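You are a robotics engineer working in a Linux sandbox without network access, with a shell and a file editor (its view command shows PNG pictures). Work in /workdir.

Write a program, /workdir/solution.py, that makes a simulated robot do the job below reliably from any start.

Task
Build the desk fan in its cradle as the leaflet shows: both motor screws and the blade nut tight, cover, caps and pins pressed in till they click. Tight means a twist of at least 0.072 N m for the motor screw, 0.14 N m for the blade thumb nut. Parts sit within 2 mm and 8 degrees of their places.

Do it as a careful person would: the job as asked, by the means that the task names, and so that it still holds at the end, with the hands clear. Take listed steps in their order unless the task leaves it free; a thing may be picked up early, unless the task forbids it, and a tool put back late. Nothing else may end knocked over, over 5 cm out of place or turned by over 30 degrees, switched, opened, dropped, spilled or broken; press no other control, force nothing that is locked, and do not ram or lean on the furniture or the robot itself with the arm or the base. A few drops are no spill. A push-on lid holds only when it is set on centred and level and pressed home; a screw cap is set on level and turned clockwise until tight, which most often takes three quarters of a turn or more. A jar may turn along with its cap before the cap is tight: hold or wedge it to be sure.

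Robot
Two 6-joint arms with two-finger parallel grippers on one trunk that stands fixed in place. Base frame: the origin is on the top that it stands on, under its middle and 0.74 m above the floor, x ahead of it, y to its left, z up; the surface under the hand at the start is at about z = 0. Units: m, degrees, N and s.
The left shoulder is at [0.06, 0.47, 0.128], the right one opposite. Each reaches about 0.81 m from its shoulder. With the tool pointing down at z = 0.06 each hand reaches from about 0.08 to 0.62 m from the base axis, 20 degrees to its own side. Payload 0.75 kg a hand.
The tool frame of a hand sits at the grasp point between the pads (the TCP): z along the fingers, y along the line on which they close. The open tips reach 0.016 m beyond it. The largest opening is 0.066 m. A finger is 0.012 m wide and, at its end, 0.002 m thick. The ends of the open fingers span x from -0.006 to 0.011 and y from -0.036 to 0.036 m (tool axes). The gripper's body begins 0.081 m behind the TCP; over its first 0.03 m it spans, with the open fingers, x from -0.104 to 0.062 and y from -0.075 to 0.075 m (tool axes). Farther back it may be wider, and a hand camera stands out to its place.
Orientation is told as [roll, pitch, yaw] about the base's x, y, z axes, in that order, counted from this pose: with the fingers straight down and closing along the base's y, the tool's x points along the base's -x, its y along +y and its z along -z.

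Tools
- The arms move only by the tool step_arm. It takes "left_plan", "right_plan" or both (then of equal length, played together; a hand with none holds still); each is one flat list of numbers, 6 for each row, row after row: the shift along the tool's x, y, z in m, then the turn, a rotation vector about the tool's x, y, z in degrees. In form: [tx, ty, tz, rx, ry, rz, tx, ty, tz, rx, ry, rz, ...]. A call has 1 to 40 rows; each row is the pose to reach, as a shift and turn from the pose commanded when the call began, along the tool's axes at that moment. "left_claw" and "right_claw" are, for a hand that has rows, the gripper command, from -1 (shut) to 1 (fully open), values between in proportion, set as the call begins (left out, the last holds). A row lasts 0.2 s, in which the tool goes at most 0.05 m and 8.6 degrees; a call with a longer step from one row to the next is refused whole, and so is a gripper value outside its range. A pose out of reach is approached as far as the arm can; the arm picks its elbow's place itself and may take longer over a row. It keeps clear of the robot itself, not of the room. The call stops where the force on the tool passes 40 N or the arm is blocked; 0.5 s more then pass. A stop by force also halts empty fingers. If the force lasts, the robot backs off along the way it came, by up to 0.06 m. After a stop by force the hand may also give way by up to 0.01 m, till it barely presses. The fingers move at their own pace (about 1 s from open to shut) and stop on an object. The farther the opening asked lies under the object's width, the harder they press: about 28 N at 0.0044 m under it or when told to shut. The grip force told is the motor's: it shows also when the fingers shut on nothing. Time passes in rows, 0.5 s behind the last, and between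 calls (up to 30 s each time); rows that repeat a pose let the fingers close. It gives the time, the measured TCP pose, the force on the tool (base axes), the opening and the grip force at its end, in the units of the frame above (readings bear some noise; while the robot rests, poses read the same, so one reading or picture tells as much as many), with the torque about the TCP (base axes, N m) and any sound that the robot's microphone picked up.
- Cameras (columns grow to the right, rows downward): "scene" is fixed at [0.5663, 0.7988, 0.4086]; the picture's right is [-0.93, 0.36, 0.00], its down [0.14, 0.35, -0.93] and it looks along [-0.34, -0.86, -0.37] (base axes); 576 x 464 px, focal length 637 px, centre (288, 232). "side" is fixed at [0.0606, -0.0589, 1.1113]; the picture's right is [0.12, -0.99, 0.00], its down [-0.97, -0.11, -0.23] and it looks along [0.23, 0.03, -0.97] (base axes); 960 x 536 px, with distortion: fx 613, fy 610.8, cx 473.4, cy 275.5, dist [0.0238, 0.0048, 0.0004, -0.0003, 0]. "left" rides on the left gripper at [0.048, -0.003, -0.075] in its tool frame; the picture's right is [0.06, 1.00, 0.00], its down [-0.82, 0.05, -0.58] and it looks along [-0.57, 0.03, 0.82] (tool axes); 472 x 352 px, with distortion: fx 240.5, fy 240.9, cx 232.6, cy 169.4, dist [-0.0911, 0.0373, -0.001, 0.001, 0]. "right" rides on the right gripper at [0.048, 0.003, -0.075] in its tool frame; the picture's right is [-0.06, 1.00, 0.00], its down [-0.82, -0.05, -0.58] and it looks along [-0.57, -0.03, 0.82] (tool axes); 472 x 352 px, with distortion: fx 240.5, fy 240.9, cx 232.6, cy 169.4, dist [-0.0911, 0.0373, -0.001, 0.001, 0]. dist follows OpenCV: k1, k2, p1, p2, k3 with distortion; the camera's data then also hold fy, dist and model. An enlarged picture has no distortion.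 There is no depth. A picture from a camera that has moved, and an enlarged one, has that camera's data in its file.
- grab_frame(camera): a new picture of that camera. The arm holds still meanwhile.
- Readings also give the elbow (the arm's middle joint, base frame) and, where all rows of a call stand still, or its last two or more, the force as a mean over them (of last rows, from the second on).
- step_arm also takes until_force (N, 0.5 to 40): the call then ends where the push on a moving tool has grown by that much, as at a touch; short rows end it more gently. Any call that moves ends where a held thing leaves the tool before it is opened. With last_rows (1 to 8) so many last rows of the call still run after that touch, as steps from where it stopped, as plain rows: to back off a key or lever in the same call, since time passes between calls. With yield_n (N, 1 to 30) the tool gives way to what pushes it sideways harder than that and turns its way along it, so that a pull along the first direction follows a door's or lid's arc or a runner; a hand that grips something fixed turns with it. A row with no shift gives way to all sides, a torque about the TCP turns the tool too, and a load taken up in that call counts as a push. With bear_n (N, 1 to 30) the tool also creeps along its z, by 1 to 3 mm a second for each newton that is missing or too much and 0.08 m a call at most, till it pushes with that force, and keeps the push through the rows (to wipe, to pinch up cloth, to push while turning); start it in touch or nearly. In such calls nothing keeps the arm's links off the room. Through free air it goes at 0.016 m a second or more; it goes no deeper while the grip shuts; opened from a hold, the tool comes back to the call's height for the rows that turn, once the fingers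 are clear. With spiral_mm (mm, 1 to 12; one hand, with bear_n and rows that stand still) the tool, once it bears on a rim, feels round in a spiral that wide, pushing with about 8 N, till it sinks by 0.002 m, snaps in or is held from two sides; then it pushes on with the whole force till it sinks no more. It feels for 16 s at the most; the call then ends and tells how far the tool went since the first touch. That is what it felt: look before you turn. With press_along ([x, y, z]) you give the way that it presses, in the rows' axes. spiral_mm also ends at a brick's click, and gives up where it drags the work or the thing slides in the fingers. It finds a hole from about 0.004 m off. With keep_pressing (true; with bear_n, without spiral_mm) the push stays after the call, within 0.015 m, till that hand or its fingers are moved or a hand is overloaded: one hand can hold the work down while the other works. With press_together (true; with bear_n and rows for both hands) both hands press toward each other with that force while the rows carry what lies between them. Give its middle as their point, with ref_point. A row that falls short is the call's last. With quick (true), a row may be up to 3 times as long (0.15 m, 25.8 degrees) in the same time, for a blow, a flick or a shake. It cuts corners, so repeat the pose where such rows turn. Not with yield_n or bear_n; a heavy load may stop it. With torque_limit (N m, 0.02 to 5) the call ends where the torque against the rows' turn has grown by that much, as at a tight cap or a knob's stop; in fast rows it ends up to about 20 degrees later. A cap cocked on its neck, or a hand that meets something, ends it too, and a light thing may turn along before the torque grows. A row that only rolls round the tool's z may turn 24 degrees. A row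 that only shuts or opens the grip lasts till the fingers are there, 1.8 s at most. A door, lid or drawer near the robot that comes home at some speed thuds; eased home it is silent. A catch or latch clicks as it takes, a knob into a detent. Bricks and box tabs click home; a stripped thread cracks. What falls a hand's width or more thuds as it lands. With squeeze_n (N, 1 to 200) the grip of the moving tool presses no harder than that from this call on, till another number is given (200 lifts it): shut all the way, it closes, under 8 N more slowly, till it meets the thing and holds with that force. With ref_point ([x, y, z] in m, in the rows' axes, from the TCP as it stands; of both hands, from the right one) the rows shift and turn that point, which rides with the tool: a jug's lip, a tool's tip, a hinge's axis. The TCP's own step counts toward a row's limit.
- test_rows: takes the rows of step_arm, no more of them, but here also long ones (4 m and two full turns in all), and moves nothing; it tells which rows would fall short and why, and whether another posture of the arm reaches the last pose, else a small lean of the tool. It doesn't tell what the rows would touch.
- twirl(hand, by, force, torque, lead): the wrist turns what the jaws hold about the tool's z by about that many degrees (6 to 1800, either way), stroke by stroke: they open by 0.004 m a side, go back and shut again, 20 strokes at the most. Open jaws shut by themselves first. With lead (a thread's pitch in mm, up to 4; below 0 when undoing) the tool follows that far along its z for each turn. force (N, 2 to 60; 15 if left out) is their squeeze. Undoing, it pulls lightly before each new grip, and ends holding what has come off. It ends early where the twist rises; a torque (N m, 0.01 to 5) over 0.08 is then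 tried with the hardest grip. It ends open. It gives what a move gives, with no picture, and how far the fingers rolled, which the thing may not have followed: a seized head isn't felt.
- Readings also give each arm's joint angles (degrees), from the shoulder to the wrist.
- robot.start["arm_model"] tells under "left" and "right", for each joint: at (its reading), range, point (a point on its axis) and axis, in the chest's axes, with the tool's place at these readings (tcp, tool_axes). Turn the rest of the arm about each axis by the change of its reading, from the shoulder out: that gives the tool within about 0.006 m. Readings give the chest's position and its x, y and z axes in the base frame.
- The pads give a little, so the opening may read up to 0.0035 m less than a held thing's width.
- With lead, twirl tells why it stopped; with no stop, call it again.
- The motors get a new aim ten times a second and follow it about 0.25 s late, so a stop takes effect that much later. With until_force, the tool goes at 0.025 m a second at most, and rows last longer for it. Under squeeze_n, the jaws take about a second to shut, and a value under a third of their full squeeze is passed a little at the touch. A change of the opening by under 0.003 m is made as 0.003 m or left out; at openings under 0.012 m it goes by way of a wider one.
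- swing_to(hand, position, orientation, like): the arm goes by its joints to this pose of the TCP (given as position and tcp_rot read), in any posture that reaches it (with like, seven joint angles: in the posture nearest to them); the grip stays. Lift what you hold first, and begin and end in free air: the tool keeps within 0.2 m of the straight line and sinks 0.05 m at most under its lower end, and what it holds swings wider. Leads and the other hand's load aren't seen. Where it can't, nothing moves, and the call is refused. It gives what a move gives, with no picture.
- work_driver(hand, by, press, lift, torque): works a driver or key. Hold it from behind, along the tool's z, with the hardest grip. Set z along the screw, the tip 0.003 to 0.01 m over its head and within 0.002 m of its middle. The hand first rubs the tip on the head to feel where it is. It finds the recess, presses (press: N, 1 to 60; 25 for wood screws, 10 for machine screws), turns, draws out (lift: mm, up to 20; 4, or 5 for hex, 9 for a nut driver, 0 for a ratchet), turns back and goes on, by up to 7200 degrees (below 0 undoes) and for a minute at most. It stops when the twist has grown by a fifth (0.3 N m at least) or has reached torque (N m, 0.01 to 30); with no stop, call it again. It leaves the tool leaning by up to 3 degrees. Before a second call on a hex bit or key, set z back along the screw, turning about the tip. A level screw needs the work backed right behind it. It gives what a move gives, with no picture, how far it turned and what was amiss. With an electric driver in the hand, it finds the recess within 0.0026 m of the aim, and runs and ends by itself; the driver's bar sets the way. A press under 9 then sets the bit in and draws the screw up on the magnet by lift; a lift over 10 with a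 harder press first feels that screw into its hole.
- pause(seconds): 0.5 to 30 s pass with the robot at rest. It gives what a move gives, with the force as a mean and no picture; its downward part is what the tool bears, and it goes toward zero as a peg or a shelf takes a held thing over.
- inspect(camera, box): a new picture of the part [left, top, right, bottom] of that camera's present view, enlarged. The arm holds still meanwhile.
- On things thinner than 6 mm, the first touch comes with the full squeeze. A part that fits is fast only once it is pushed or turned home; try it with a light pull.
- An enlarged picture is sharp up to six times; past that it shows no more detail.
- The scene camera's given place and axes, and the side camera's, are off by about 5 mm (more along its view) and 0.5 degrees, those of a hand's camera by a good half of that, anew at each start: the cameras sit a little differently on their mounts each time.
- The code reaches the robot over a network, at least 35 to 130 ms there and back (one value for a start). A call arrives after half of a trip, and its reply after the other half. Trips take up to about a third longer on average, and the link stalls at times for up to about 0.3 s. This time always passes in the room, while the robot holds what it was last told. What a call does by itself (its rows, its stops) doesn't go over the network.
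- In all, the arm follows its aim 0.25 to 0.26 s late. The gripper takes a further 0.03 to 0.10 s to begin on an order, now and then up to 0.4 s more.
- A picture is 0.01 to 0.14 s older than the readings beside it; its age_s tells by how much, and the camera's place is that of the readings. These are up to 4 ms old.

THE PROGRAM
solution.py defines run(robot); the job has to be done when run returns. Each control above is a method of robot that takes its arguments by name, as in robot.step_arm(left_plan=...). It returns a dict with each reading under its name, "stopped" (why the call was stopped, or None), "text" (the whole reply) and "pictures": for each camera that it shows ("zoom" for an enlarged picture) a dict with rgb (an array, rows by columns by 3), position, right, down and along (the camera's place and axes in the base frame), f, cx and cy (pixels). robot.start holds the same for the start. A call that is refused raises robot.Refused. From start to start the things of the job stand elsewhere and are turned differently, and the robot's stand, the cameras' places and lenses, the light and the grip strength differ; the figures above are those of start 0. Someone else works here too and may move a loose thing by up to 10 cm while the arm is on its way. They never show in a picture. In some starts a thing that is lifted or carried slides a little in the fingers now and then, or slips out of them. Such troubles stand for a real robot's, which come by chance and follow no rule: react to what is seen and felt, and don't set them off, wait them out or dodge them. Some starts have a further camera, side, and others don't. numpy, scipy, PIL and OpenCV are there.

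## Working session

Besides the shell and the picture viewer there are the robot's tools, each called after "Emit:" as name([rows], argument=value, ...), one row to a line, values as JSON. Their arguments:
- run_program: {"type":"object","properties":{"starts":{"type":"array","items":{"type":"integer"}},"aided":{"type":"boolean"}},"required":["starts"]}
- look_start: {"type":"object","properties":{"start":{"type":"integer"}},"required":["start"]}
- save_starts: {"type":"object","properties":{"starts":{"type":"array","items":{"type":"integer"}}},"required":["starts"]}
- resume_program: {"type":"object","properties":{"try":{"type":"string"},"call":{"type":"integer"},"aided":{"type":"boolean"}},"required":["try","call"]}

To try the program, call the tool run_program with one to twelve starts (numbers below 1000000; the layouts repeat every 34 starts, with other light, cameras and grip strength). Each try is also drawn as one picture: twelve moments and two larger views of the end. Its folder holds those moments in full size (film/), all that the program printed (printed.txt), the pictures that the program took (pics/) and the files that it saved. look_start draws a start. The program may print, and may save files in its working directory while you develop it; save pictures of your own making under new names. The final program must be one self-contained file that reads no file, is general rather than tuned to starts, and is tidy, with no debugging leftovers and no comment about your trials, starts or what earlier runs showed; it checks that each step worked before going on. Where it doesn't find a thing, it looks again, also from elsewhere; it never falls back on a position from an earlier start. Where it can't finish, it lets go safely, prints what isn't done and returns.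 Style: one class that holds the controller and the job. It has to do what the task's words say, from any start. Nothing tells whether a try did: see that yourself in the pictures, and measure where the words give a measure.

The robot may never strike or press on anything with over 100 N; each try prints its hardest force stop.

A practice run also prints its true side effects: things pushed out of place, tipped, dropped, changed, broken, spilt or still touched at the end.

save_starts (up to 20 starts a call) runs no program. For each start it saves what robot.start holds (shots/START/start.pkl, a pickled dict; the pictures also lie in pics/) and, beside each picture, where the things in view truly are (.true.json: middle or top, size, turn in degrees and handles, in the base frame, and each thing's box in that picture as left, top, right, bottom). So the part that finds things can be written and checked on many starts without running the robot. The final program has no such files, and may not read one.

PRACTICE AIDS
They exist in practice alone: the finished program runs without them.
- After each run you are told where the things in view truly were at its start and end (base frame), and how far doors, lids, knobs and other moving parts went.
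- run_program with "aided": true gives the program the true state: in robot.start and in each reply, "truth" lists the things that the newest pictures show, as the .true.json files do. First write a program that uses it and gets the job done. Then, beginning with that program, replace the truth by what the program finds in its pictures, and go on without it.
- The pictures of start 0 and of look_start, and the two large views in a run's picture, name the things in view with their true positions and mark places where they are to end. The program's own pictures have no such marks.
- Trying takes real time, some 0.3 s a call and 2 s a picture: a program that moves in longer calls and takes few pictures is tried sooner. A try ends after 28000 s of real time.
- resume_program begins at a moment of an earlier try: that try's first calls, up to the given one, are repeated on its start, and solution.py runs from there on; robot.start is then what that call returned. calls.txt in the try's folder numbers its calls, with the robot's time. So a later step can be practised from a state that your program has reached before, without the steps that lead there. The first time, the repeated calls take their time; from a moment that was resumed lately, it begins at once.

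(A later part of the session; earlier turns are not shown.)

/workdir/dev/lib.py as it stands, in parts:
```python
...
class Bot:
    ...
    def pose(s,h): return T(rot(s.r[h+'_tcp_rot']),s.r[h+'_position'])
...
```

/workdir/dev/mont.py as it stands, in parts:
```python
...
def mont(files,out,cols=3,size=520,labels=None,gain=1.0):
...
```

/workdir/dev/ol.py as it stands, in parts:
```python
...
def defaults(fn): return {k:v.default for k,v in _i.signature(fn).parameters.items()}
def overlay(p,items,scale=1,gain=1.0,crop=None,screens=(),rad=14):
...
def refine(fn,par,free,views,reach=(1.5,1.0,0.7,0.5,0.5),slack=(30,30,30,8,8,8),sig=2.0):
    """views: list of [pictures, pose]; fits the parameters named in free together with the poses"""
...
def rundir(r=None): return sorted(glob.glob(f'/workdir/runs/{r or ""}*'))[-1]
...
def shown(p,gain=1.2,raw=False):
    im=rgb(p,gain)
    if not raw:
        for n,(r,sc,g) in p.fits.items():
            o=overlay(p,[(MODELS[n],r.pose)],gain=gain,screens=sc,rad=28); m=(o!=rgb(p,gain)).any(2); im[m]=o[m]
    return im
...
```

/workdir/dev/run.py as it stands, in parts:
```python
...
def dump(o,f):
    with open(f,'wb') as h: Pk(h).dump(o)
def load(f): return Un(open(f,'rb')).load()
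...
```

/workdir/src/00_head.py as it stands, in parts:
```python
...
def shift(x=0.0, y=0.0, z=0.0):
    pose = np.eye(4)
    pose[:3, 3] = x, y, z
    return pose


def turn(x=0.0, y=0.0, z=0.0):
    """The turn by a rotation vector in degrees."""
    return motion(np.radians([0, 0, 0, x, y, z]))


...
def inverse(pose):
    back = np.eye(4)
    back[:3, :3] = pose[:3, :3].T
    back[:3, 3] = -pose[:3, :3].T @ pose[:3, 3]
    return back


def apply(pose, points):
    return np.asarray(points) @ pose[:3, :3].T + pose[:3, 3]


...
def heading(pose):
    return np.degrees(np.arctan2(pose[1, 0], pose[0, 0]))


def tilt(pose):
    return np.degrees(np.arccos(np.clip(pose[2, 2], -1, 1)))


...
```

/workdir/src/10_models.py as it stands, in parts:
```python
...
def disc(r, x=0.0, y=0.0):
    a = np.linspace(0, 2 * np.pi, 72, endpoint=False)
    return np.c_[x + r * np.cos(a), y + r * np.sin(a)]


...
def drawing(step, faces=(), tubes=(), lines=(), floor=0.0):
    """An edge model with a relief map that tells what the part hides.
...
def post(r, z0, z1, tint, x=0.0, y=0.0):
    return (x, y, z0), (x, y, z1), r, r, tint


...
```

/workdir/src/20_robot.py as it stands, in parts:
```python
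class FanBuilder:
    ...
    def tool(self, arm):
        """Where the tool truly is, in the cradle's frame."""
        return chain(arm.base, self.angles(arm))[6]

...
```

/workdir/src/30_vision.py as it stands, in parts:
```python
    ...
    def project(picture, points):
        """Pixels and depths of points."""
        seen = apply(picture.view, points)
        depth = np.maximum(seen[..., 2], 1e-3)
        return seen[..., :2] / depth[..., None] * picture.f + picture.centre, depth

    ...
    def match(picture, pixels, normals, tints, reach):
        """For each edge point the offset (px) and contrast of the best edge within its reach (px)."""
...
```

```bash
cd /workdir; for s in 21 12; do echo "#### $s"; dev/lq 064_start$s 400 | sed -n '/===== finding the parts/,$p' | sed 's/off \[[^]]*\] //; s/ [0-9]*r\]/]/' | grep -v "=====\|>> insert\|>> pick.*lean [0-9]* at\b.*XXX" | cut -c1-118; done
```

```text
#### 21
[202 329s] examine [101.65  71.23  15.05] -> [102.19  71.49  16.  ] tilt 180 share 0.95 n 132 moved
[208 346s] examine [ 141.15 -233.82   -0.52] -> [ 140.36 -236.2     5.  ] tilt 80 share 0.91 n 141 moved
[213 359s] examine [58.92 73.17 16.08] -> [60.61 73.12 13.  ] tilt 80 share 0.99 n 143 moved
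[217 367s] examine [123.03 188.97   3.1 ] -> [123.7  188.49   5.  ] tilt 80 share 0.99 n 145 moved
[218 370s] >> set_aside push pin 15
[218 370s] >> pick push pin 15 left rough lean 0 at [56.53 57.9  10.22]
[230 393s] check_load push pin w 0.0044 share 0.68 n 74 moved [ 0.26 -1.12 -0.5  -1.31 -3.78  0.  ] ERR [-0.9  2.2 -0.
[234 402s] lower 0.3 xy [1.01 1.43]
[237 406s] >> find push pin 15
[241 411s] examine [-142.46   45.91    6.  ] -> [-140.08   49.28    5.  ] tilt 80 share 0.95 n 160 moved
[242 414s] >> pick housing 1 left  lean 0 at [-168.03  278.62    0.45]
[265 442s] lower 0.2 xy [-0.1   0.41]
[270 448s] >> pick motor 5 left  lean 0 at [166.36 246.92   0.18]
[290 471s] lower 0.4 xy [-0.31  0.54]
[296 477s] >> pick motor screw 11 left  lean 0 at [133.05 100.    21.  ]
[325 516s] lower -1.9 xy [-0.92  0.14]
[330 520s] >> pick motor screw 12 left  lean 10 at [133.05  60.    21.  ]
[362 563s] lower -1.2 xy [0.65 0.29]
[368 568s] >> pick electric driver 0 left  lean 14 at [ -4.5 424.    6. ]
[388 602s] press [0.2, 0.1]
[407 626s] press [-1.7, -2.7, -4.0, -5.5, -6.5]
[424 646s] settle 1.02
[429 653s] press [-1.5, -3.5, -5.5, -6.6]
[445 681s] lower -0.5 xy [-0.23 -0.19]
[453 696s] >> pick rotor 4 right  lean 0 at [ 191.98 -373.37    0.85]
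[469 721s] check_load rotor w 0.0241 share 0.62 n 152 moved [ 0.99 -0.32 -0.21 -0.06 -0.07  3.8 ] ERR [-0.1 -1.8 -0.6]
[470 721s] locate housing 1 False share 0.52 n 227 moved [-0.72 -0.2  -0.23  0.19 -0.15 -0.35] ERR [ 0.7  0.4 -0.6]
[473 723s] locate housing 1 True share 0.63 n 251 moved [-0.64 -0.37  0.09  0.23 -0.24 -0.38] ERR [-0.  -0.1 -0.4]
[482 734s] lower -0.4 xy [-0.22 -0.6 ]
[488 739s] >> pick blade nut 9 left  lean 0 at [ 24.42 185.83   0.33]
[502 758s] check_load blade nut w 0.0241 share 0.64 n 59 moved [-0.09  0.32 -0.08  0.65 -0.06  0.09] ERR [ 0.2 -2.4  0
[508 763s] lower 0.9 xy [-0.17 -0.32]
[519 779s] settle 1.06
[578 870s] TROUBLE stopped in row 7 (left hand): the torque grew by the amount asked; the commanded pose is now the me
[582 874s] tighten True
[586 880s] >> set_aside battery 6
[586 880s] >> pick battery 6 left rough lean 0 at [234.96 372.96   0.02]
[603 908s] lower 0.3 xy [-0.46  0.15]
[606 912s] >> pick battery 6 right  lean 0 at [-155.  -30.    0.]
[611 922s] locate battery 6 False share 0.02 n 3 moved [ 1.93  0.81  0.06 -0.    0.    1.37] ERR [84. 22.  0.]
[611 922s] TROUBLE the battery isn't where it was
[611 922s] >> recover
[611 922s] >> find battery 6
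[613 925s] locate battery 6 False share 0.01 n 1 moved [ 1.56 -0.13  0.03  0.01  0.11 -2.17] ERR [84. 22.  0.]
[620 931s] >> pick battery 6 right  lean 0 at [-239.2   -51.58   -0.68]
[634 950s] locate housing 1 True share 0.65 n 175 moved [ 0.14 -0.13  0.05 -0.41 -0.42 -0.11] ERR [-0.3 -0.6 -0.4]
[637 951s] locate housing 1 True share 0.65 n 149 moved [ 0.02 -0.03 -0.28 -0.42  0.08  0.18] ERR [-0.2 -0.4 -0.8]
[642 957s] lower -0.4 xy [ 0.71 -0.73]
[648 962s] >> pick speed board 7 right  lean 0 at [   4.4  -509.92    0.34]
[666 984s] lower 0.6 xy [ 0.11 -0.13]
[675 994s] >> pick battery cover 3 right  lean 0 at [ -16.11 -366.95    0.17]
[693 1016s] lower 1.0 xy [-0.01  0.78]
[705 1032s] press [2.9, 2.7, 2.7, 2.6, 1.8]
[707 1035s] thumb battery cover 3 True
[708 1036s] >> pick speed wheel cap 10 right  lean 10 at [-175.54 -295.64   -0.1 ]
[728 1061s] lower -0.8 xy [-0.05 -0.48]
[737 1078s] press [1.5, 0.4]
[739 1081s] thumb speed wheel cap 10 True
[743 1085s] >> pick front guard 2 right  lean 0 at [ -23.6  -211.65   -0.22]
[760 1109s] lower 0.0 xy [ 0.63 -0.67]
[765 1113s] locate housing 1 False share 0.00 n 0 moved [-0.   -0.   -0.43  0.    0.    0.  ] ERR [ 1.  -0.4 -0.9]
[766 1115s] >> set_aside push pin 13
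[766 1115s] >> pick push pin 13 right rough lean 30 at [102.19  71.49  32.  ]
[770 1128s] TROUBLE out of the right arm's reach
[770 1128s] >> recover
[770 1128s] >> find push pin 13
[773 1136s] examine [102.17  71.13   6.  ] -> [102.07  71.35  16.  ] tilt 180 share 0.97 n 134 moved
[773 1136s] >> set_aside push pin 13
[773 1136s] >> pick push pin 13 left rough lean 30 at [102.07  71.35  32.  ]
[789 1166s] lower -0.3 xy [-1.34  1.2 ]
[792 1171s] >> find push pin 13
[798 1184s] examine [-140.16  -15.21    6.  ] -> [-144.26   -9.78    5.  ] tilt 80 share 0.84 n 142 moved
[798 1184s] >> pick push pin 13 right  lean 20 at [-152.38    3.72    2.22]
[808 1198s] settle 1.03
[823 1220s] lower 2.9 xy [ 1.54 -2.03]
[835 1239s] press [2.7, 2.1, 0.8, -0.1, -4.9, -6.9]
[837 1242s] thumb push pin 13 True
[837 1242s] >> set_aside push pin 14
[837 1242s] >> pick push pin 14 right rough lean 10 at [ 131.04 -248.9     2.22]
[847 1260s] settle 1.02
[854 1271s] lower -1.0 xy [-0.26 -1.15]
[857 1275s] >> find push pin 14
[861 1284s] examine [-141.03  -14.08    6.  ] -> [-141.83  -15.54    5.  ] tilt 80 share 0.94 n 139 moved
[861 1284s] >> pick push pin 14 left  lean 20 at [-128.25  -23.54    2.22]
[887 1320s] lower 0.4 xy [1.55 2.02]
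[899 1339s] press [0.0, -0.3, -0.4, -1.2, -5.9, -7.9]
[901 1342s] thumb push pin 14 True
[901 1342s] >> pick push pin 15 left  lean 20 at [-125.55   43.18    2.22]
[920 1367s] lower 0.9 xy [-0.08  1.35]
[932 1387s] press [0.2, -1.3, -1.7, -4.6, -8.2]
[934 1390s] thumb push pin 15 True
[934 1390s] >> pick push pin 16 left  lean 40 at [116.43 174.52   2.22]
[959 1425s] lower 3.7 xy [-0.71  0.47]
[977 1454s] press [1.5, 1.1, 0.4, 0.3, -5.4]
[979 1456s] thumb push pin 16 True
[980 1457s] >> pick hub cap 8 right  lean 10 at [-108.15 -448.83    0.24]
[1008 1488s] lower 1.5 xy [0.06 0.35]
[1018 1502s] press [1.8, -0.3, -1.1]
[1020 1504s] thumb hub cap 8 True
#### 12
[202 331s] examine [-116.06  -60.65    5.5 ] -> [-116.03  -60.77    5.  ] tilt 80 share 0.96 n 149 moved
[206 341s] examine [15.75 14.24 15.04] -> [15.28 13.47 13.  ] tilt 80 share 0.94 n 158 moved
[210 350s] examine [-119.7    32.21    4.  ] -> [-119.79   30.98    5.  ] tilt 80 share 0.96 n 151 moved
[214 360s] examine [ 146.23 -289.43    6.94] -> [ 145.94 -290.07    9.79] tilt 101 share 1.00 n 153 moved
[215 363s] >> set_aside push pin 14
[215 363s] >> pick push pin 14 right rough lean 0 at [11.21 28.69 10.22]
[226 382s] settle 1.59
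[233 390s] lower 0.6 xy [ 1.95 -0.85]
[236 395s] >> find push pin 14
[240 402s] examine [-184.73    0.63    6.  ] -> [-183.27    0.91    5.  ] tilt 80 share 0.95 n 129 moved
[241 405s] >> pick housing 1 left  lean 0 at [-160.06  204.33    0.25]
[254 423s] check_load housing w 0.0335 share 0.69 n 272 moved [-0.07  0.15  0.03 -0.   -0.22 -0.03] ERR [ 0.1  0.  -0.
[262 432s] lower -0.2 xy [0.08 1.  ]
[267 438s] >> pick motor 5 left  lean 0 at [ 71.73 206.27  -0.06]
[287 459s] lower 0.2 xy [-0.57  0.44]
[293 464s] >> pick motor screw 11 left  lean 0 at [133.05 100.    21.  ]
[317 497s] lower -0.2 xy [-0.66 -0.1 ]
[322 501s] >> pick motor screw 12 left  lean 10 at [133.05  60.    21.  ]
[342 532s] locate motor 5 False share 0.89 n 48 moved [ 0.12  0.19  0.89 -0.22 -0.08  0.53] ERR [ 0.1 -0.8  1.6]
[346 537s] lower -1.7 xy [-1.12  1.28]
[352 542s] >> pick electric driver 0 left  lean 14 at [ -4.5 424.    6. ]
[355 548s] locate electric driver 0 True share 0.69 n 175 moved [-0.76  1.93 -0.81  0.68  0.58 -0.39]
[371 575s] press [-0.5, -0.5]
[373 579s] check_load electric driver w 0.0417 share 0.68 n 159 moved [ 0.59  0.23 -0.04  0.03 -0.14  1.04]
[384 590s] settle 1.37
[390 600s] press [-1.2, -2.9, -4.9, -6.0, -6.1]
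[406 622s] press [-0.6, -1.6, -3.4, -5.9, -5.9]
[425 654s] lower 0.3 xy [0.2 0.3]
[433 668s] >> pick rotor 4 right  lean 0 at [ 176.02 -305.55    0.25]
[447 694s] check_load rotor w 0.0238 share 0.60 n 133 moved [ 1.23 -0.65  0.09  0.38  0.42  1.01] ERR [-2.7 -0.8 -0.3]
[448 694s] locate housing 1 False share 0.39 n 133 moved [-0.27 -0.15  0.45 -0.08  0.06  0.02] ERR [-0.  -0.5 -0.4]
[451 696s] locate housing 1 False share 0.53 n 182 moved [-0.05 -0.12  0.05  0.21  0.13 -0.26] ERR [-0.  -0.5 -0.4]
[456 703s] lower 0.3 xy [-1.11 -0.66]
[462 708s] >> pick blade nut 9 left  lean 0 at [176.53 303.63   0.27]
[477 728s] check_load blade nut w 0.024 share 0.69 n 62 moved [-0.16  0.04 -0.25  0.   -0.9  -0.06] ERR [-0.5  0.6  0.
[487 740s] lower 0.8 xy [-1.42 -0.7 ]
[498 756s] settle 1.79
[560 849s] TROUBLE stopped in row 7 (left hand): the torque grew by the amount asked; the commanded pose is now the me
[569 859s] tighten True
[573 864s] >> set_aside battery 6
[573 864s] >> pick battery 6 left rough lean 0 at [214.44 381.91  -0.12]
[587 887s] lower 0.5 xy [-0.66  0.32]
[590 891s] >> pick battery 6 right  lean 0 at [-170.  105.    0.]
[610 916s] TROUBLE stopped in row 10 (right hand): the held thing left the tool; the commanded pose is now the measure
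[610 916s] >> recover
[610 916s] >> find battery 6
[615 923s] >> pick battery 6 right  lean 0 at [-128.94   70.03    0.44]
[629 946s] locate housing 1 True share 0.66 n 141 moved [-0.07 -0.83  0.51 -0.42  0.04 -0.07] ERR [ 0.1 -0.9  0. ]
[632 948s] locate housing 1 True share 0.63 n 124 moved [-0.11 -0.4   0.08 -0.4   0.06 -0.01] ERR [ 0.  -1.2 -0.4]
[635 952s] lower 0.1 xy [-0.46  0.45]
[641 958s] >> pick speed board 7 right  lean 0 at [ 244.95 -417.35    0.4 ]
[660 987s] lower 0.2 xy [-0.67 -1.26]
[670 1003s] >> pick battery cover 3 right  lean 0 at [ -10.57 -365.2     0.08]
[690 1027s] lower 0.3 xy [ 0.28 -0.33]
[702 1043s] press [1.9, 1.6, 1.6, 1.5, 0.5]
[704 1046s] thumb battery cover 3 True
[705 1048s] >> pick speed wheel cap 10 right  lean 0 at [  -1.45 -454.46   -0.31]
[718 1064s] locate housing 1 False share 0.86 n 37 moved [-0.13  0.   -0.4   0.    0.01  0.07] ERR [-0.2 -0.8  0.1]
[721 1066s] locate housing 1 False share 0.75 n 21 moved [-0.11  0.16 -0.22 -0.01 -0.    0.09] ERR [-0.2 -0.8  0.1]
[732 1078s] lower -0.3 xy [-0.08 -0.67]
[747 1097s] press [3.0, 0.7, -0.5]
[749 1100s] thumb speed wheel cap 10 True
[753 1105s] >> pick front guard 2 right  lean 0 at [ -42.85 -215.22    0.12]
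[777 1137s] lower 3.8 xy [-0.84  0.85]
[793 1153s] lower 1.9 xy [-0.82 -1.2 ]
[798 1157s] locate housing 1 False share 0.00 n 0 moved [-0.   -0.    0.13  0.    0.    0.  ] ERR [-0.1 -0.5 -0.4]
[799 1159s] >> set_aside push pin 13
[799 1159s] >> pick push pin 13 right rough lean 10 at [-129.47  -52.54    2.22]
[820 1195s] lower 0.9 xy [ 0.31 -0.55]
[823 1200s] >> find push pin 13
[828 1213s] examine [-155.19   90.69    6.  ] -> [-154.22   91.57    5.  ] tilt 80 share 0.91 n 154 moved
[828 1213s] >> pick push pin 13 right  lean 20 at [-162.25  105.12    2.22]
[848 1248s] lower -0.6 xy [-0.91 -1.24]
[863 1273s] press [1.9, -0.5, -1.1, -1.4, -7.7]
[865 1276s] thumb push pin 13 True
[865 1276s] >> pick push pin 14 right  lean 30 at [-190.76   14.77    2.22]
[895 1316s] lower 0.9 xy [-0.94 -1.2 ]
[911 1340s] press [0.3, -0.7, -0.9, -1.0, -8.1]
[913 1342s] thumb push pin 14 True
[913 1342s] >> set_aside push pin 15
[913 1342s] >> pick push pin 15 left rough lean 10 at [-134.7    36.07    2.22]
[928 1371s] lower 1.7 xy [0.48 0.41]
[931 1375s] >> find push pin 15
[935 1382s] examine [-140.35   43.75    6.  ] -> [-140.19   44.07    5.  ] tilt 80 share 0.96 n 141 moved
[935 1382s] >> pick push pin 15 left  lean 20 at [-147.12   29.92    2.22]
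[957 1420s] lower 1.2 xy [0.04 1.45]
[974 1445s] press [1.4, 0.5, -0.3, -1.0, -7.7]
[976 1448s] thumb push pin 15 True
[976 1448s] >> pick push pin 16 right  lean 30 at [ 145.43 -305.78   12.77]
[980 1455s] locate push pin 16 False share 0.55 n 84 moved [-0.24 -0.4   0.13 -2.17  1.01  0.  ] ERR [-16.1   0.9   4.
[980 1455s] TROUBLE the push pin isn't where it was
[980 1455s] >> recover
[980 1455s] >> find push pin 16
[984 1460s] examine [ 145.94 -290.07    6.  ] -> None
[993 1494s] examine [ 161.83 -291.1     2.2 ] -> [ 161.98 -291.04    5.  ] tilt 80 share 0.96 n 139 moved
[993 1494s] >> pick push pin 16 right  lean 40 at [ 170.5  -304.29    2.22]
[1017 1527s] lower 1.3 xy [ 0.38 -1.06]
[1032 1549s] press [1.4, 0.0, 0.0, -0.9, -6.3]
[1034 1552s] thumb push pin 16 True
[1035 1553s] >> pick hub cap 8 right  lean 0 at [ 131.87 -437.88    0.11]
[1065 1589s] lower 0.6 xy [ 0.26 -0.94]
[1074 1606s] press [2.0, -1.2, -2.3]
[1076 1608s] thumb hub cap 8 True
```

```bash
cd /workdir; grep -H "check_load motor screw" runs/064*/log.txt runs/063*/log.txt | sed 's/runs\///; s/log.txt:\[/ /; s/ [0-9]*s [0-9]*r\] check_load motor screw//' | cut -c1-130; dev/py <<'E'
L=[('064_start0',355),('064_start0',360),('064_start0',396),('064_start23',349),('064_start21',312),('064_start12',308)]
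ims=[]
for r,n in L:
    N=sorted(int(f[:-4]) for f in os.listdir(rundir(r)+'/p'))
    n=next(k for k in N if k>=n and 'motor screw' in pic(k,r).fits and pic(k,r).hands[0][1]<.01)
    p=pic(n,r); X=p.fits['motor screw'][0].pose; u=B.project(p,apply(X,(0,0,.010)))[0].astype(int)
    for raw in (1,0):
        im=shown(p,1.5,raw); ims.append(cv2.resize(im[max(u[1]-80,0):u[1]+80,max(u[0]-60,0):u[0]+60],None,fx=2.6,fy=2.6,interpolation=cv2.INTER_CUBIC))
mont(ims,'/workdir/v/a.png',6,312)
E
```

```text
064_start0/ 355 w 0.0078 share 0.86 n 51 moved [-2.57 -0.15  0.44  0.17  9.15  0.01] ERR [-1.9 -0.2  0.5]
064_start0/ 357 w 0.0078 share 0.78 n 46 moved [-1.05 -0.09 -0.04 -0.49  3.96 -0.03] ERR [-2.3 -0.6 -0.6]
064_start0/ 360 w 0.0078 share 0.81 n 57 moved [-0.99  0.14 -0.   -0.42  3.31 -0.  ] ERR [-3.3 -0.5 -0.3]
064_start0/ 394 w 0.0079 share 0.80 n 68 moved [-1.54  0.14 -0.01  1.49  4.88  0.  ] ERR [-0.4  0.1 -0.6]
064_start0/ 396 w 0.0079 share 0.79 n 70 moved [-1.7  -0.43  0.4   1.47  5.64  0.03] ERR [-1.5 -0.6  0.4]
064_start0/ 399 w 0.0079 share 0.82 n 82 moved [-0.24 -0.32  0.18 -0.76  0.49  0.  ] ERR [-1.1 -0.6  0.2]
064_start12/ 304 w 0.008 share 0.91 n 70 moved [-0.7  -0.86  0.02 -2.98 -0.51 -0.  ] ERR [-0.7 -0.1  0.3]
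064_start12/ 306 w 0.008 share 0.91 n 72 moved [-0.38 -0.89 -0.14 -3.18 -2.22 -0.01] ERR [-0.4  0.2  0.5]
064_start12/ 309 w 0.008 share 0.87 n 68 moved [-0.36 -0.9  -0.22 -3.24 -2.21 -0.01] ERR [-0.1  0.5 -0.3]
064_start12/ 335 w 0.0079 share 0.81 n 68 moved [ 0.22 -0.41  0.3   1.16 -2.42  0.01] ERR [-0.1  0.2 -0. ]
064_start12/ 338 w 0.0079 share 0.92 n 72 moved [-0.4  -0.03 -0.06 -0.93 -1.11  0.01] ERR [ 0.1 -0.1  0.1]
064_start12/ 341 w 0.0079 share 0.89 n 70 moved [-0.74 -1.31 -0.17 -5.54 -0.07  0.01] ERR [-0.4 -0.1  0.3]
064_start21/ 310 w 0.008 share 0.96 n 86 moved [ 0.75 -0.69 -0.22 -0.89 -0.75 -0.  ] ERR [ 0.4 -1.2 -0.6]
064_start21/ 313 w 0.008 share 0.99 n 90 moved [ 0.51 -0.59 -0.12 -0.42  0.02  0.  ] ERR [-0.  -0.5  0.3]
064_start21/ 316 w 0.008 share 0.87 n 78 moved [ 1.44 -0.86 -1.23 -1.93 -3.84 -0.01] ERR [-0.4 -0.8 -1.6]
064_start21/ 345 w 0.0074 share 0.98 n 63 moved [ 0.75 -0.54 -0.11 -0.57 -1.76 -0.  ] ERR [ 0.6 -0.9 -0.5]
064_start21/ 348 w 0.0074 share 0.89 n 56 moved [ 1.22 -0.06 -0.41  1.03 -3.77 -0.  ] ERR [-0.1 -0.5 -0.2]
064_start21/ 351 w 0.0074 share 0.86 n 54 moved [ 0.81 -0.7  -0.28 -1.15 -2.1  -0.01] ERR [ 0.5 -0.2 -0.1]
064_start23/ 349 w 0.0075 share 0.93 n 55 moved [ 0.87  0.29 -0.56  0.91 -2.19 -0.  ] ERR [ 0.1 -0.  -0.9]
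064_start23/ 351 w 0.0075 share 0.96 n 60 moved [ 0.7  -0.03 -0.19 -1.02 -1.83 -0.  ] ERR [ 0.  -0.1 -0.3]
064_start23/ 354 w 0.0078 share 0.98 n 61 moved [ 0.54  0.17 -0.18 -0.31 -1.26 -0.  ] ERR [ 0.6  0.1 -0.9]
064_start23/ 383 w 0.0078 share 0.80 n 66 moved [ 0.47 -0.4  -0.29 -0.44 -1.45 -0.01] ERR [ 0.8  0.8 -0.7]
064_start23/ 386 w 0.0078 share 0.92 n 72 moved [ 0.16 -0.52 -0.02 -3.36 -0.52 -0.01] ERR [ 0.9  0.6 -0.2]
064_start23/ 389 w 0.0078 share 0.85 n 69 moved [ 0.07 -0.98 -0.18 -5.01 -0.38 -0.02] ERR [-0.1  1.1 -0. ]
063_start10/ 519 w 0.0078 share 0.97 n 73 moved [-0.38 -0.61  0.21 -1.17 -0.88 -0.  ]
063_start10/ 521 w 0.0078 share 0.97 n 74 moved [-0.31 -0.55  0.25 -0.93 -1.23  0.  ]
063_start10/ 524 w 0.0078 share 0.96 n 79 moved [-0.15 -0.61  0.12 -1.35 -1.92 -0.  ]
063_start10/ 573 w 0.0078 share 0.97 n 77 moved [-0.72 -2.03  0.8  -5.36  3.63  0.  ]
063_start10/ 575 w 0.0078 share 0.84 n 81 moved [-0.23 -1.86  0.88 -4.98  1.96 -0.01]
063_start10/ 578 w 0.0078 share 0.99 n 78 moved [-0.83 -2.18  0.78 -5.98  4.11 -0.02]
063_start21/ 332 w 0.008 share 0.94 n 83 moved [ 0.98 -0.77 -0.3  -0.37 -0.73 -0.  ]
063_start21/ 335 w 0.008 share 0.94 n 77 moved [ 1.22  0.14 -0.56  2.36 -1.99 -0.  ]
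063_start21/ 338 w 0.008 share 0.97 n 86 moved [ 1.04 -0.67 -0.42 -0.27 -1.17  0.  ]
063_start7/ 356 w 0.0081 share 0.81 n 61 moved [ 1.5   0.82 -0.76  2.02 -1.87  0.01]
063_start7/ 358 w 0.0081 share 0.95 n 79 moved [ 1.06 -0.28 -0.25 -2.38 -1.6   0.01]
063_start7/ 361 w 0.0081 share 0.95 n 72 moved [ 1.06  0.4  -0.3   0.02 -1.63 -0.  ]
063_start7/ 386 w 0.0078 share 0.76 n 59 moved [-0.88  0.34 -0.21  0.9   5.91  0.06]
063_start7/ 389 w 0.0078 share 0.90 n 62 moved [ 2.25 -0.13 -0.56 -0.96 -4.21 -0.  ]
063_start7/ 392 w 0.0078 share 0.97 n 68 moved [ 2.16 -0.14 -0.54 -0.99 -3.88  0.01]
```

View /workdir/v/a.png

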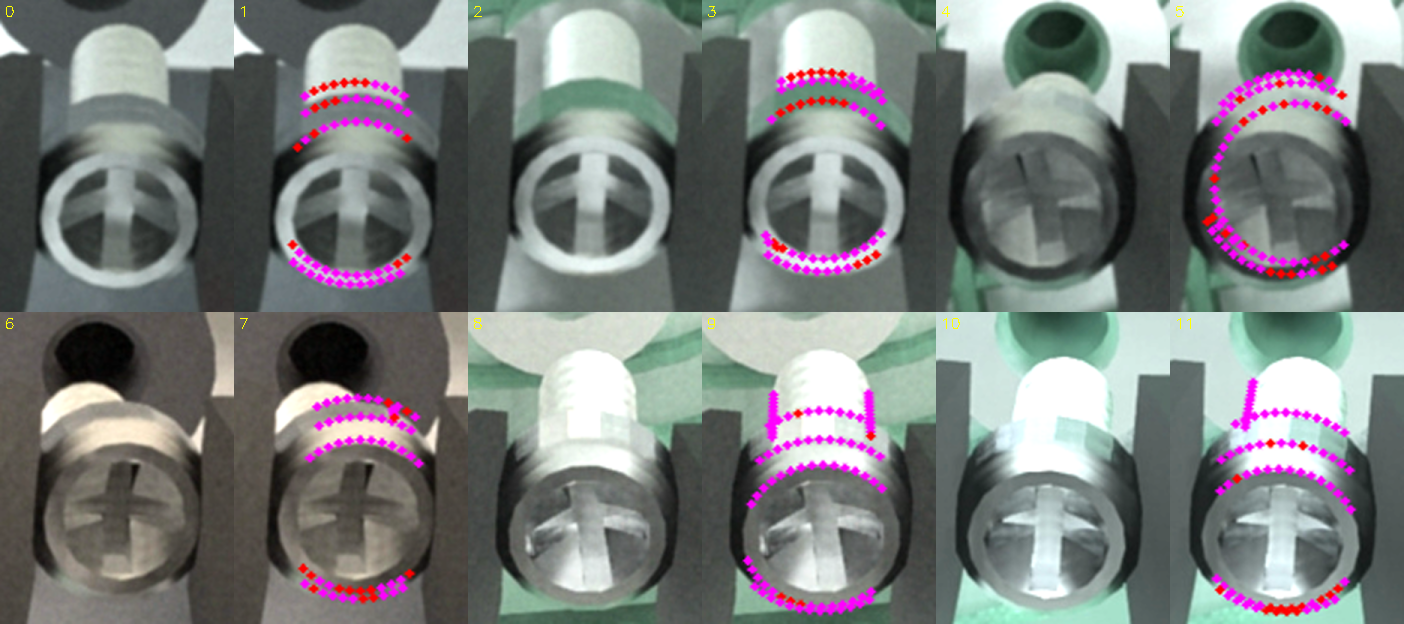

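```bash
cd /workdir; cp -r src data/src_bak5; dev/py <<'E'
import re
S=[]
for r in ['064_start0','064_start12','064_start21','064_start23','063_start10','063_start21','063_start7']:
    for l in open(rundir(r)+'/log.txt'):
        m=re.match(r'\[(\d+) .*\] (check_load|locate) motor screw',l)
        if m and os.path.exists(f'{rundir(r)}/p/{int(m[1]):04d}.pkl'):
            p=pic(m[1],r); S.append((r,int(m[1]),m[2],p))
dump(S,'/workdir/data/screws.pkl'); print(len(S),sum(s[2]=='locate' for s in S))
ims=[];L=[]
for r,n,k,p in S:
    if k=='locate' and p.fits['motor screw'][0].pose[0,3]<.1:
        f=p.fits['motor screw'][0]; u=B.project(p,apply(f.pose,(0,0,.014)))[0].astype(int)
        im=shown(p,1.3,1); ims.append(cv2.resize(im[max(u[1]-65,0):u[1]+55,max(u[0]-60,0):u[0]+60],None,fx=2,fy=2,interpolation=cv2.INTER_CUBIC)); L.append(f'{r[2]}_{r[9:]} {n} {f.share:.2f} t{tilt(f.pose):.0f}')
mont(ims,'/workdir/v/a.png',7,240,L)
E
```

```text
86 47
```

View /workdir/v/a.png

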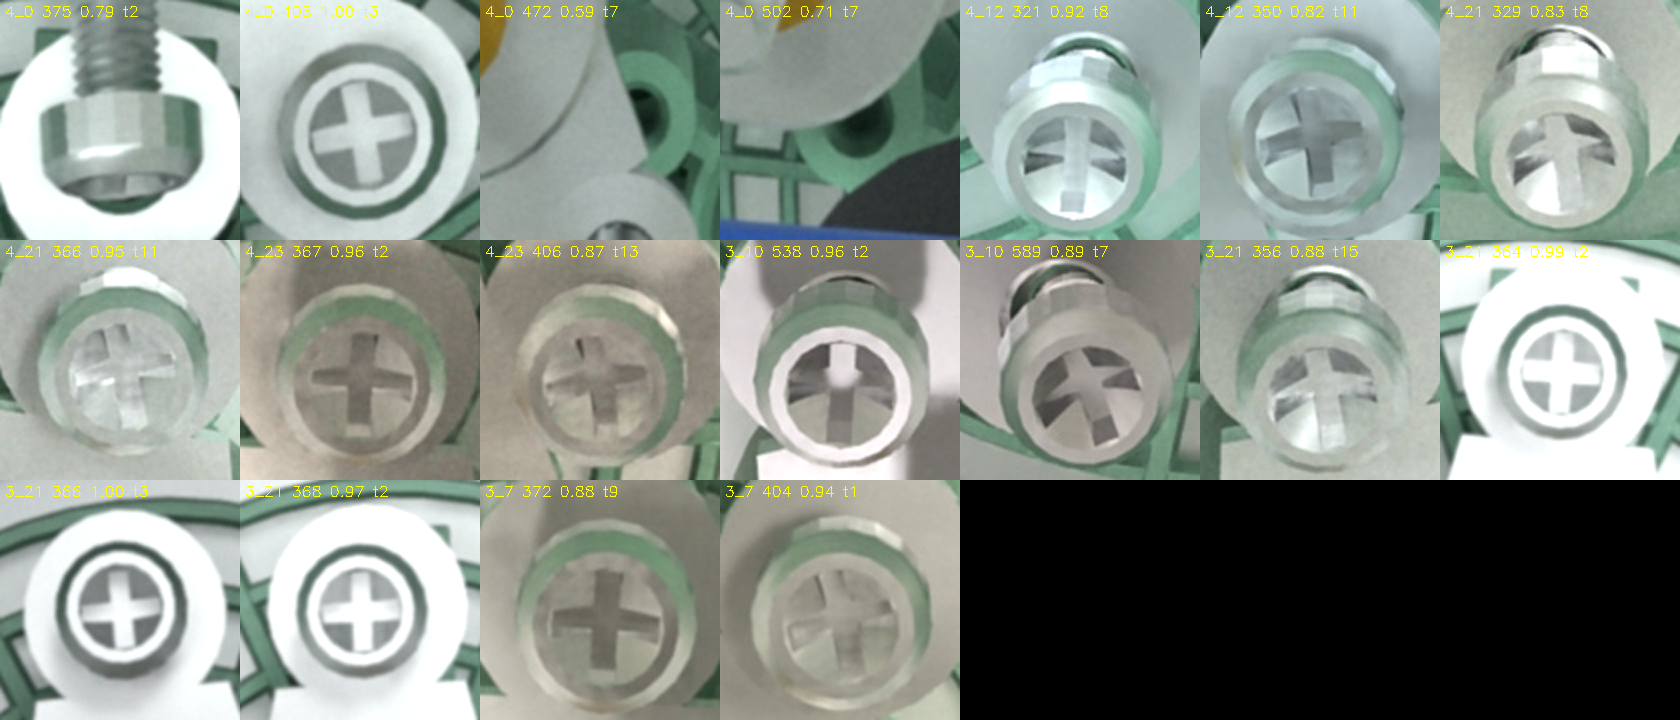

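```bash
cd /workdir; dev/py <<'E'
S=load('/workdir/data/screws.pkl')
def mk(rt=3.5,ri=2.8,zs=15.9,zu=12.9,rp=2.3,zp=0.2,rs=2.45,rh=4.5):
    return drawing(0.5, (), [post(rh, zu, zs, ANY), post(rs, 0.8, zu, ANY)],
       [rim(ANY,17,disc(rt)),rim(ANY,17,disc(ri)),rim(ANY,zs,disc(rh)),rim(ANY,zu,disc(rh)),rim(ANY,zp,disc(rp))])
FINGER_WEDGE[2]=[0,-1,-0.02,-0.0002]
V=[]
for r,n,k,p in S:
    f=p.fits['motor screw'][0]
    if f.share>.85 and not (r=='064_start0' and n<380): V.append([[p],f.pose])
par=refine(mk,defaults(mk),['rt','ri','zs','zu','rp','zp','rs'],V,reach=(1.0,.7,.5,.4,.4),slack=(3,3,3,5,5,.01),sig=.3)
m=mk(**par); ims=[];L=[]
for r,n,k,p in S:
    if k!='check_load': continue
    f,sc,g=p.fits['motor screw']; best=None
    for lean,side in itertools.product((0,6,-6,12,-12),(0,6,-6)):
        G=g@shift(z=.0145)@turn(z=-heading(inverse(p.tool@DOWN)@g))@turn(side,lean)@shift(z=-.0145)
        q=B.fit(m,[p],G,(2,2,1.5,8,8,.01),1.5)
        if best is None or q.count*q.share>best.count*best.share: best=q
    u=B.project(p,apply(best.pose,(0,0,.010)))[0].astype(int); o=overlay(p,[(m,best.pose)],scale=2,gain=1.4,rad=14)
    ims.append(o[max(2*u[1]-130,0):2*u[1]+130,max(2*u[0]-90,0):2*u[0]+90]); L.append(f'{r[2]}_{r[9:]} {n} {best.share:.2f} t{tilt(best.pose):.0f}')
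    print(r,n,f'{best.share:.2f} {best.count:.0f} tilt {tilt(best.pose):.1f} old {tilt(f.pose):.1f}','tip new-old',(best.pose[:3,3]-f.pose[:3,3])/MM,'in hand',(inverse(p.tool)@best.pose)[:3,3]/MM)
mont(ims,'/workdir/v/a.png',10,180,L)
E
```

```text
rt=3.62(0.01), ri=2.86(0.01), zs=15.70(0.03), zu=12.94(0.05), rp=2.44(0.02), zp=1.07(0.17), rs=2.48(0.01) | share [0.88, 0.99, 0.94, 0.84, 0.95, 0.9, 0.93, 0.8, 0.89, 0.89, 0.91, 0.96, 0.92, 0.94, 0.92, 0.93, 0.87, 0.92, 0.94, 0.88, 0.91, 0.97, 0.91, 0.95, 0.91, 0.94, 0.92, 0.95, 0.93, 0.89, 0.98, 0.85, 0.95, 0.91, 0.91, 0.91, 0.9, 0.91, 0.83, 0.98, 0.82, 0.92, 0.89, 0.95, 0.94, 0.94, 0.83, 1.0, 1.0, 1.0, 0.93, 0.93, 0.85, 0.9, 0.93, 0.92, 0.93]
064_start0 355 0.95 170 tilt 4.2 old 8.7 tip new-old [ 2.64 -0.19 -0.24] in hand [ 1.68  0.24 31.82]
064_start0 357 0.96 171 tilt 13.0 old 3.7 tip new-old [ 3.7  -0.18  0.44] in hand [ 1.73  0.25 31.6 ]
064_start0 360 0.95 171 tilt 17.0 old 2.9 tip new-old [ 4.55 -0.33  0.48] in hand [ 1.58  0.29 31.82]
064_start0 394 0.80 144 tilt 12.4 old 5.0 tip new-old [ 3.77 -1.36 -0.51] in hand [ 3.71  0.63 27.83]
064_start0 396 0.84 155 tilt 19.6 old 0.5 tip new-old [ 3.94 -2.75  0.27] in hand [ 4.63  0.83 27.23]
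064_start0 399 0.82 133 tilt 6.5 old 1.0 tip new-old [-0.79 -0.91 -0.02] in hand [-0.3   2.45 25.99]
064_start12 304 0.77 148 tilt 13.3 old 2.9 tip new-old [ 3.57 -0.07  0.11] in hand [ 5.38  0.95 28.51]
064_start12 306 0.90 164 tilt 0.2 old 1.8 tip new-old [ 0.14 -0.26  0.53] in hand [ 1.84  0.87 28.22]
064_start12 309 0.78 151 tilt 12.7 old 0.5 tip new-old [-1.7   3.04  0.54] in hand [ 5.63  0.95 28.18]
064_start12 335 0.82 150 tilt 12.0 old 2.7 tip new-old [ 2.75 -0.67  0.8 ] in hand [ 3.95  0.25 26.72]
064_start12 338 0.83 151 tilt 8.8 old 2.5 tip new-old [-1.96 -2.31  1.37] in hand [ 3.34  0.99 26.31]
064_start12 341 0.85 143 tilt 16.8 old 4.4 tip new-old [1.15 3.33 1.48] in hand [-2.99  1.72 25.37]
064_start21 310 0.94 174 tilt 0.7 old 1.4 tip new-old [-0.12  0.04  0.3 ] in hand [ 4.65  0.45 28.97]
064_start21 313 0.85 161 tilt 6.1 old 0.7 tip new-old [ 0.12 -0.08 -1.52] in hand [ 4.4   0.38 30.7 ]
064_start21 316 0.93 171 tilt 0.4 old 3.9 tip new-old [ 0.84 -0.19  1.33] in hand [ 4.61  0.46 28.96]
064_start21 345 0.98 148 tilt 1.2 old 1.5 tip new-old [0.02 0.04 0.36] in hand [ 1.27  0.25 30.09]
064_start21 348 0.87 147 tilt 19.0 old 2.1 tip new-old [-3.77 -2.    0.65] in hand [ 5.46 -1.93 30.68]
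064_start21 351 0.91 139 tilt 2.9 old 3.0 tip new-old [ 0.02 -0.16  0.55] in hand [ 1.33  0.3  30.07]
064_start23 349 0.92 138 tilt 5.3 old 2.2 tip new-old [-0.45  1.47  0.8 ] in hand [ 0.08 -1.81 30.65]
064_start23 351 0.97 145 tilt 4.6 old 2.3 tip new-old [-0.27  1.96  0.46] in hand [ 0.08 -1.97 30.58]
064_start23 354 0.92 148 tilt 6.3 old 0.9 tip new-old [-0.06  1.56  0.63] in hand [ 0.14 -1.78 30.48]
064_start23 383 0.96 150 tilt 3.7 old 0.9 tip new-old [-0.44 -0.31  0.71] in hand [ 2.16  0.74 26.44]
064_start23 386 0.91 156 tilt 10.6 old 3.4 tip new-old [-1.98 -1.04  0.62] in hand [ 4.01  1.89 26.58]
064_start23 389 0.86 161 tilt 16.8 old 1.8 tip new-old [-1.   -4.06  0.32] in hand [ 6.28  0.28 27.37]
063_start10 519 0.94 171 tilt 1.1 old 1.2 tip new-old [ 0.06 -0.02  0.52] in hand [ 2.52  0.66 29.66]
063_start10 521 0.89 166 tilt 5.4 old 1.0 tip new-old [ 1.59 -0.57  0.81] in hand [ 4.23  0.53 29.32]
063_start10 524 0.93 167 tilt 0.4 old 0.4 tip new-old [ 0.2  -0.01  0.44] in hand [ 2.88  0.56 29.82]
063_start10 573 0.86 157 tilt 7.9 old 9.6 tip new-old [-0.03  0.88  0.43] in hand [ 3.38 -0.75 28.09]
063_start10 575 0.83 151 tilt 10.2 old 1.9 tip new-old [ 1.27 -1.62  0.32] in hand [ 3.11  1.8  28.42]
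063_start10 578 0.81 146 tilt 6.8 old 2.7 tip new-old [ 0.58  1.44 -0.7 ] in hand [ 3.75 -1.85 29.34]
063_start21 332 0.91 162 tilt 7.1 old 1.1 tip new-old [-0.87  2.06  0.38] in hand [ 1.35 -1.31 29.33]
063_start21 335 0.85 157 tilt 6.2 old 2.9 tip new-old [ 0.64  0.84 -1.62] in hand [ 2.32  0.5  31.6 ]
063_start21 338 0.81 158 tilt 15.7 old 3.8 tip new-old [-2.22  1.09 -0.16] in hand [ 5.16  0.83 30.  ]
063_start7 356 0.92 153 tilt 10.3 old 3.1 tip new-old [-3.87 -0.73  0.55] in hand [-0.91 -0.13 27.31]
063_start7 358 0.92 158 tilt 0.7 old 4.2 tip new-old [0.14 1.37 0.46] in hand [ 2.67 -1.08 27.46]
063_start7 361 0.91 147 tilt 4.1 old 2.5 tip new-old [-0.12  0.4   0.57] in hand [ 2.43 -0.83 27.41]
063_start7 386 0.93 149 tilt 10.3 old 6.5 tip new-old [-1.06 -0.42 -0.41] in hand [-2.06  0.49 29.12]
063_start7 389 0.83 132 tilt 12.7 old 0.8 tip new-old [2.34 3.25 0.32] in hand [-1.5   1.41 29.05]
063_start7 392 0.82 143 tilt 4.2 old 0.5 tip new-old [-0.06 -0.31  0.28] in hand [ 2.09 -0.75 29.46]
```

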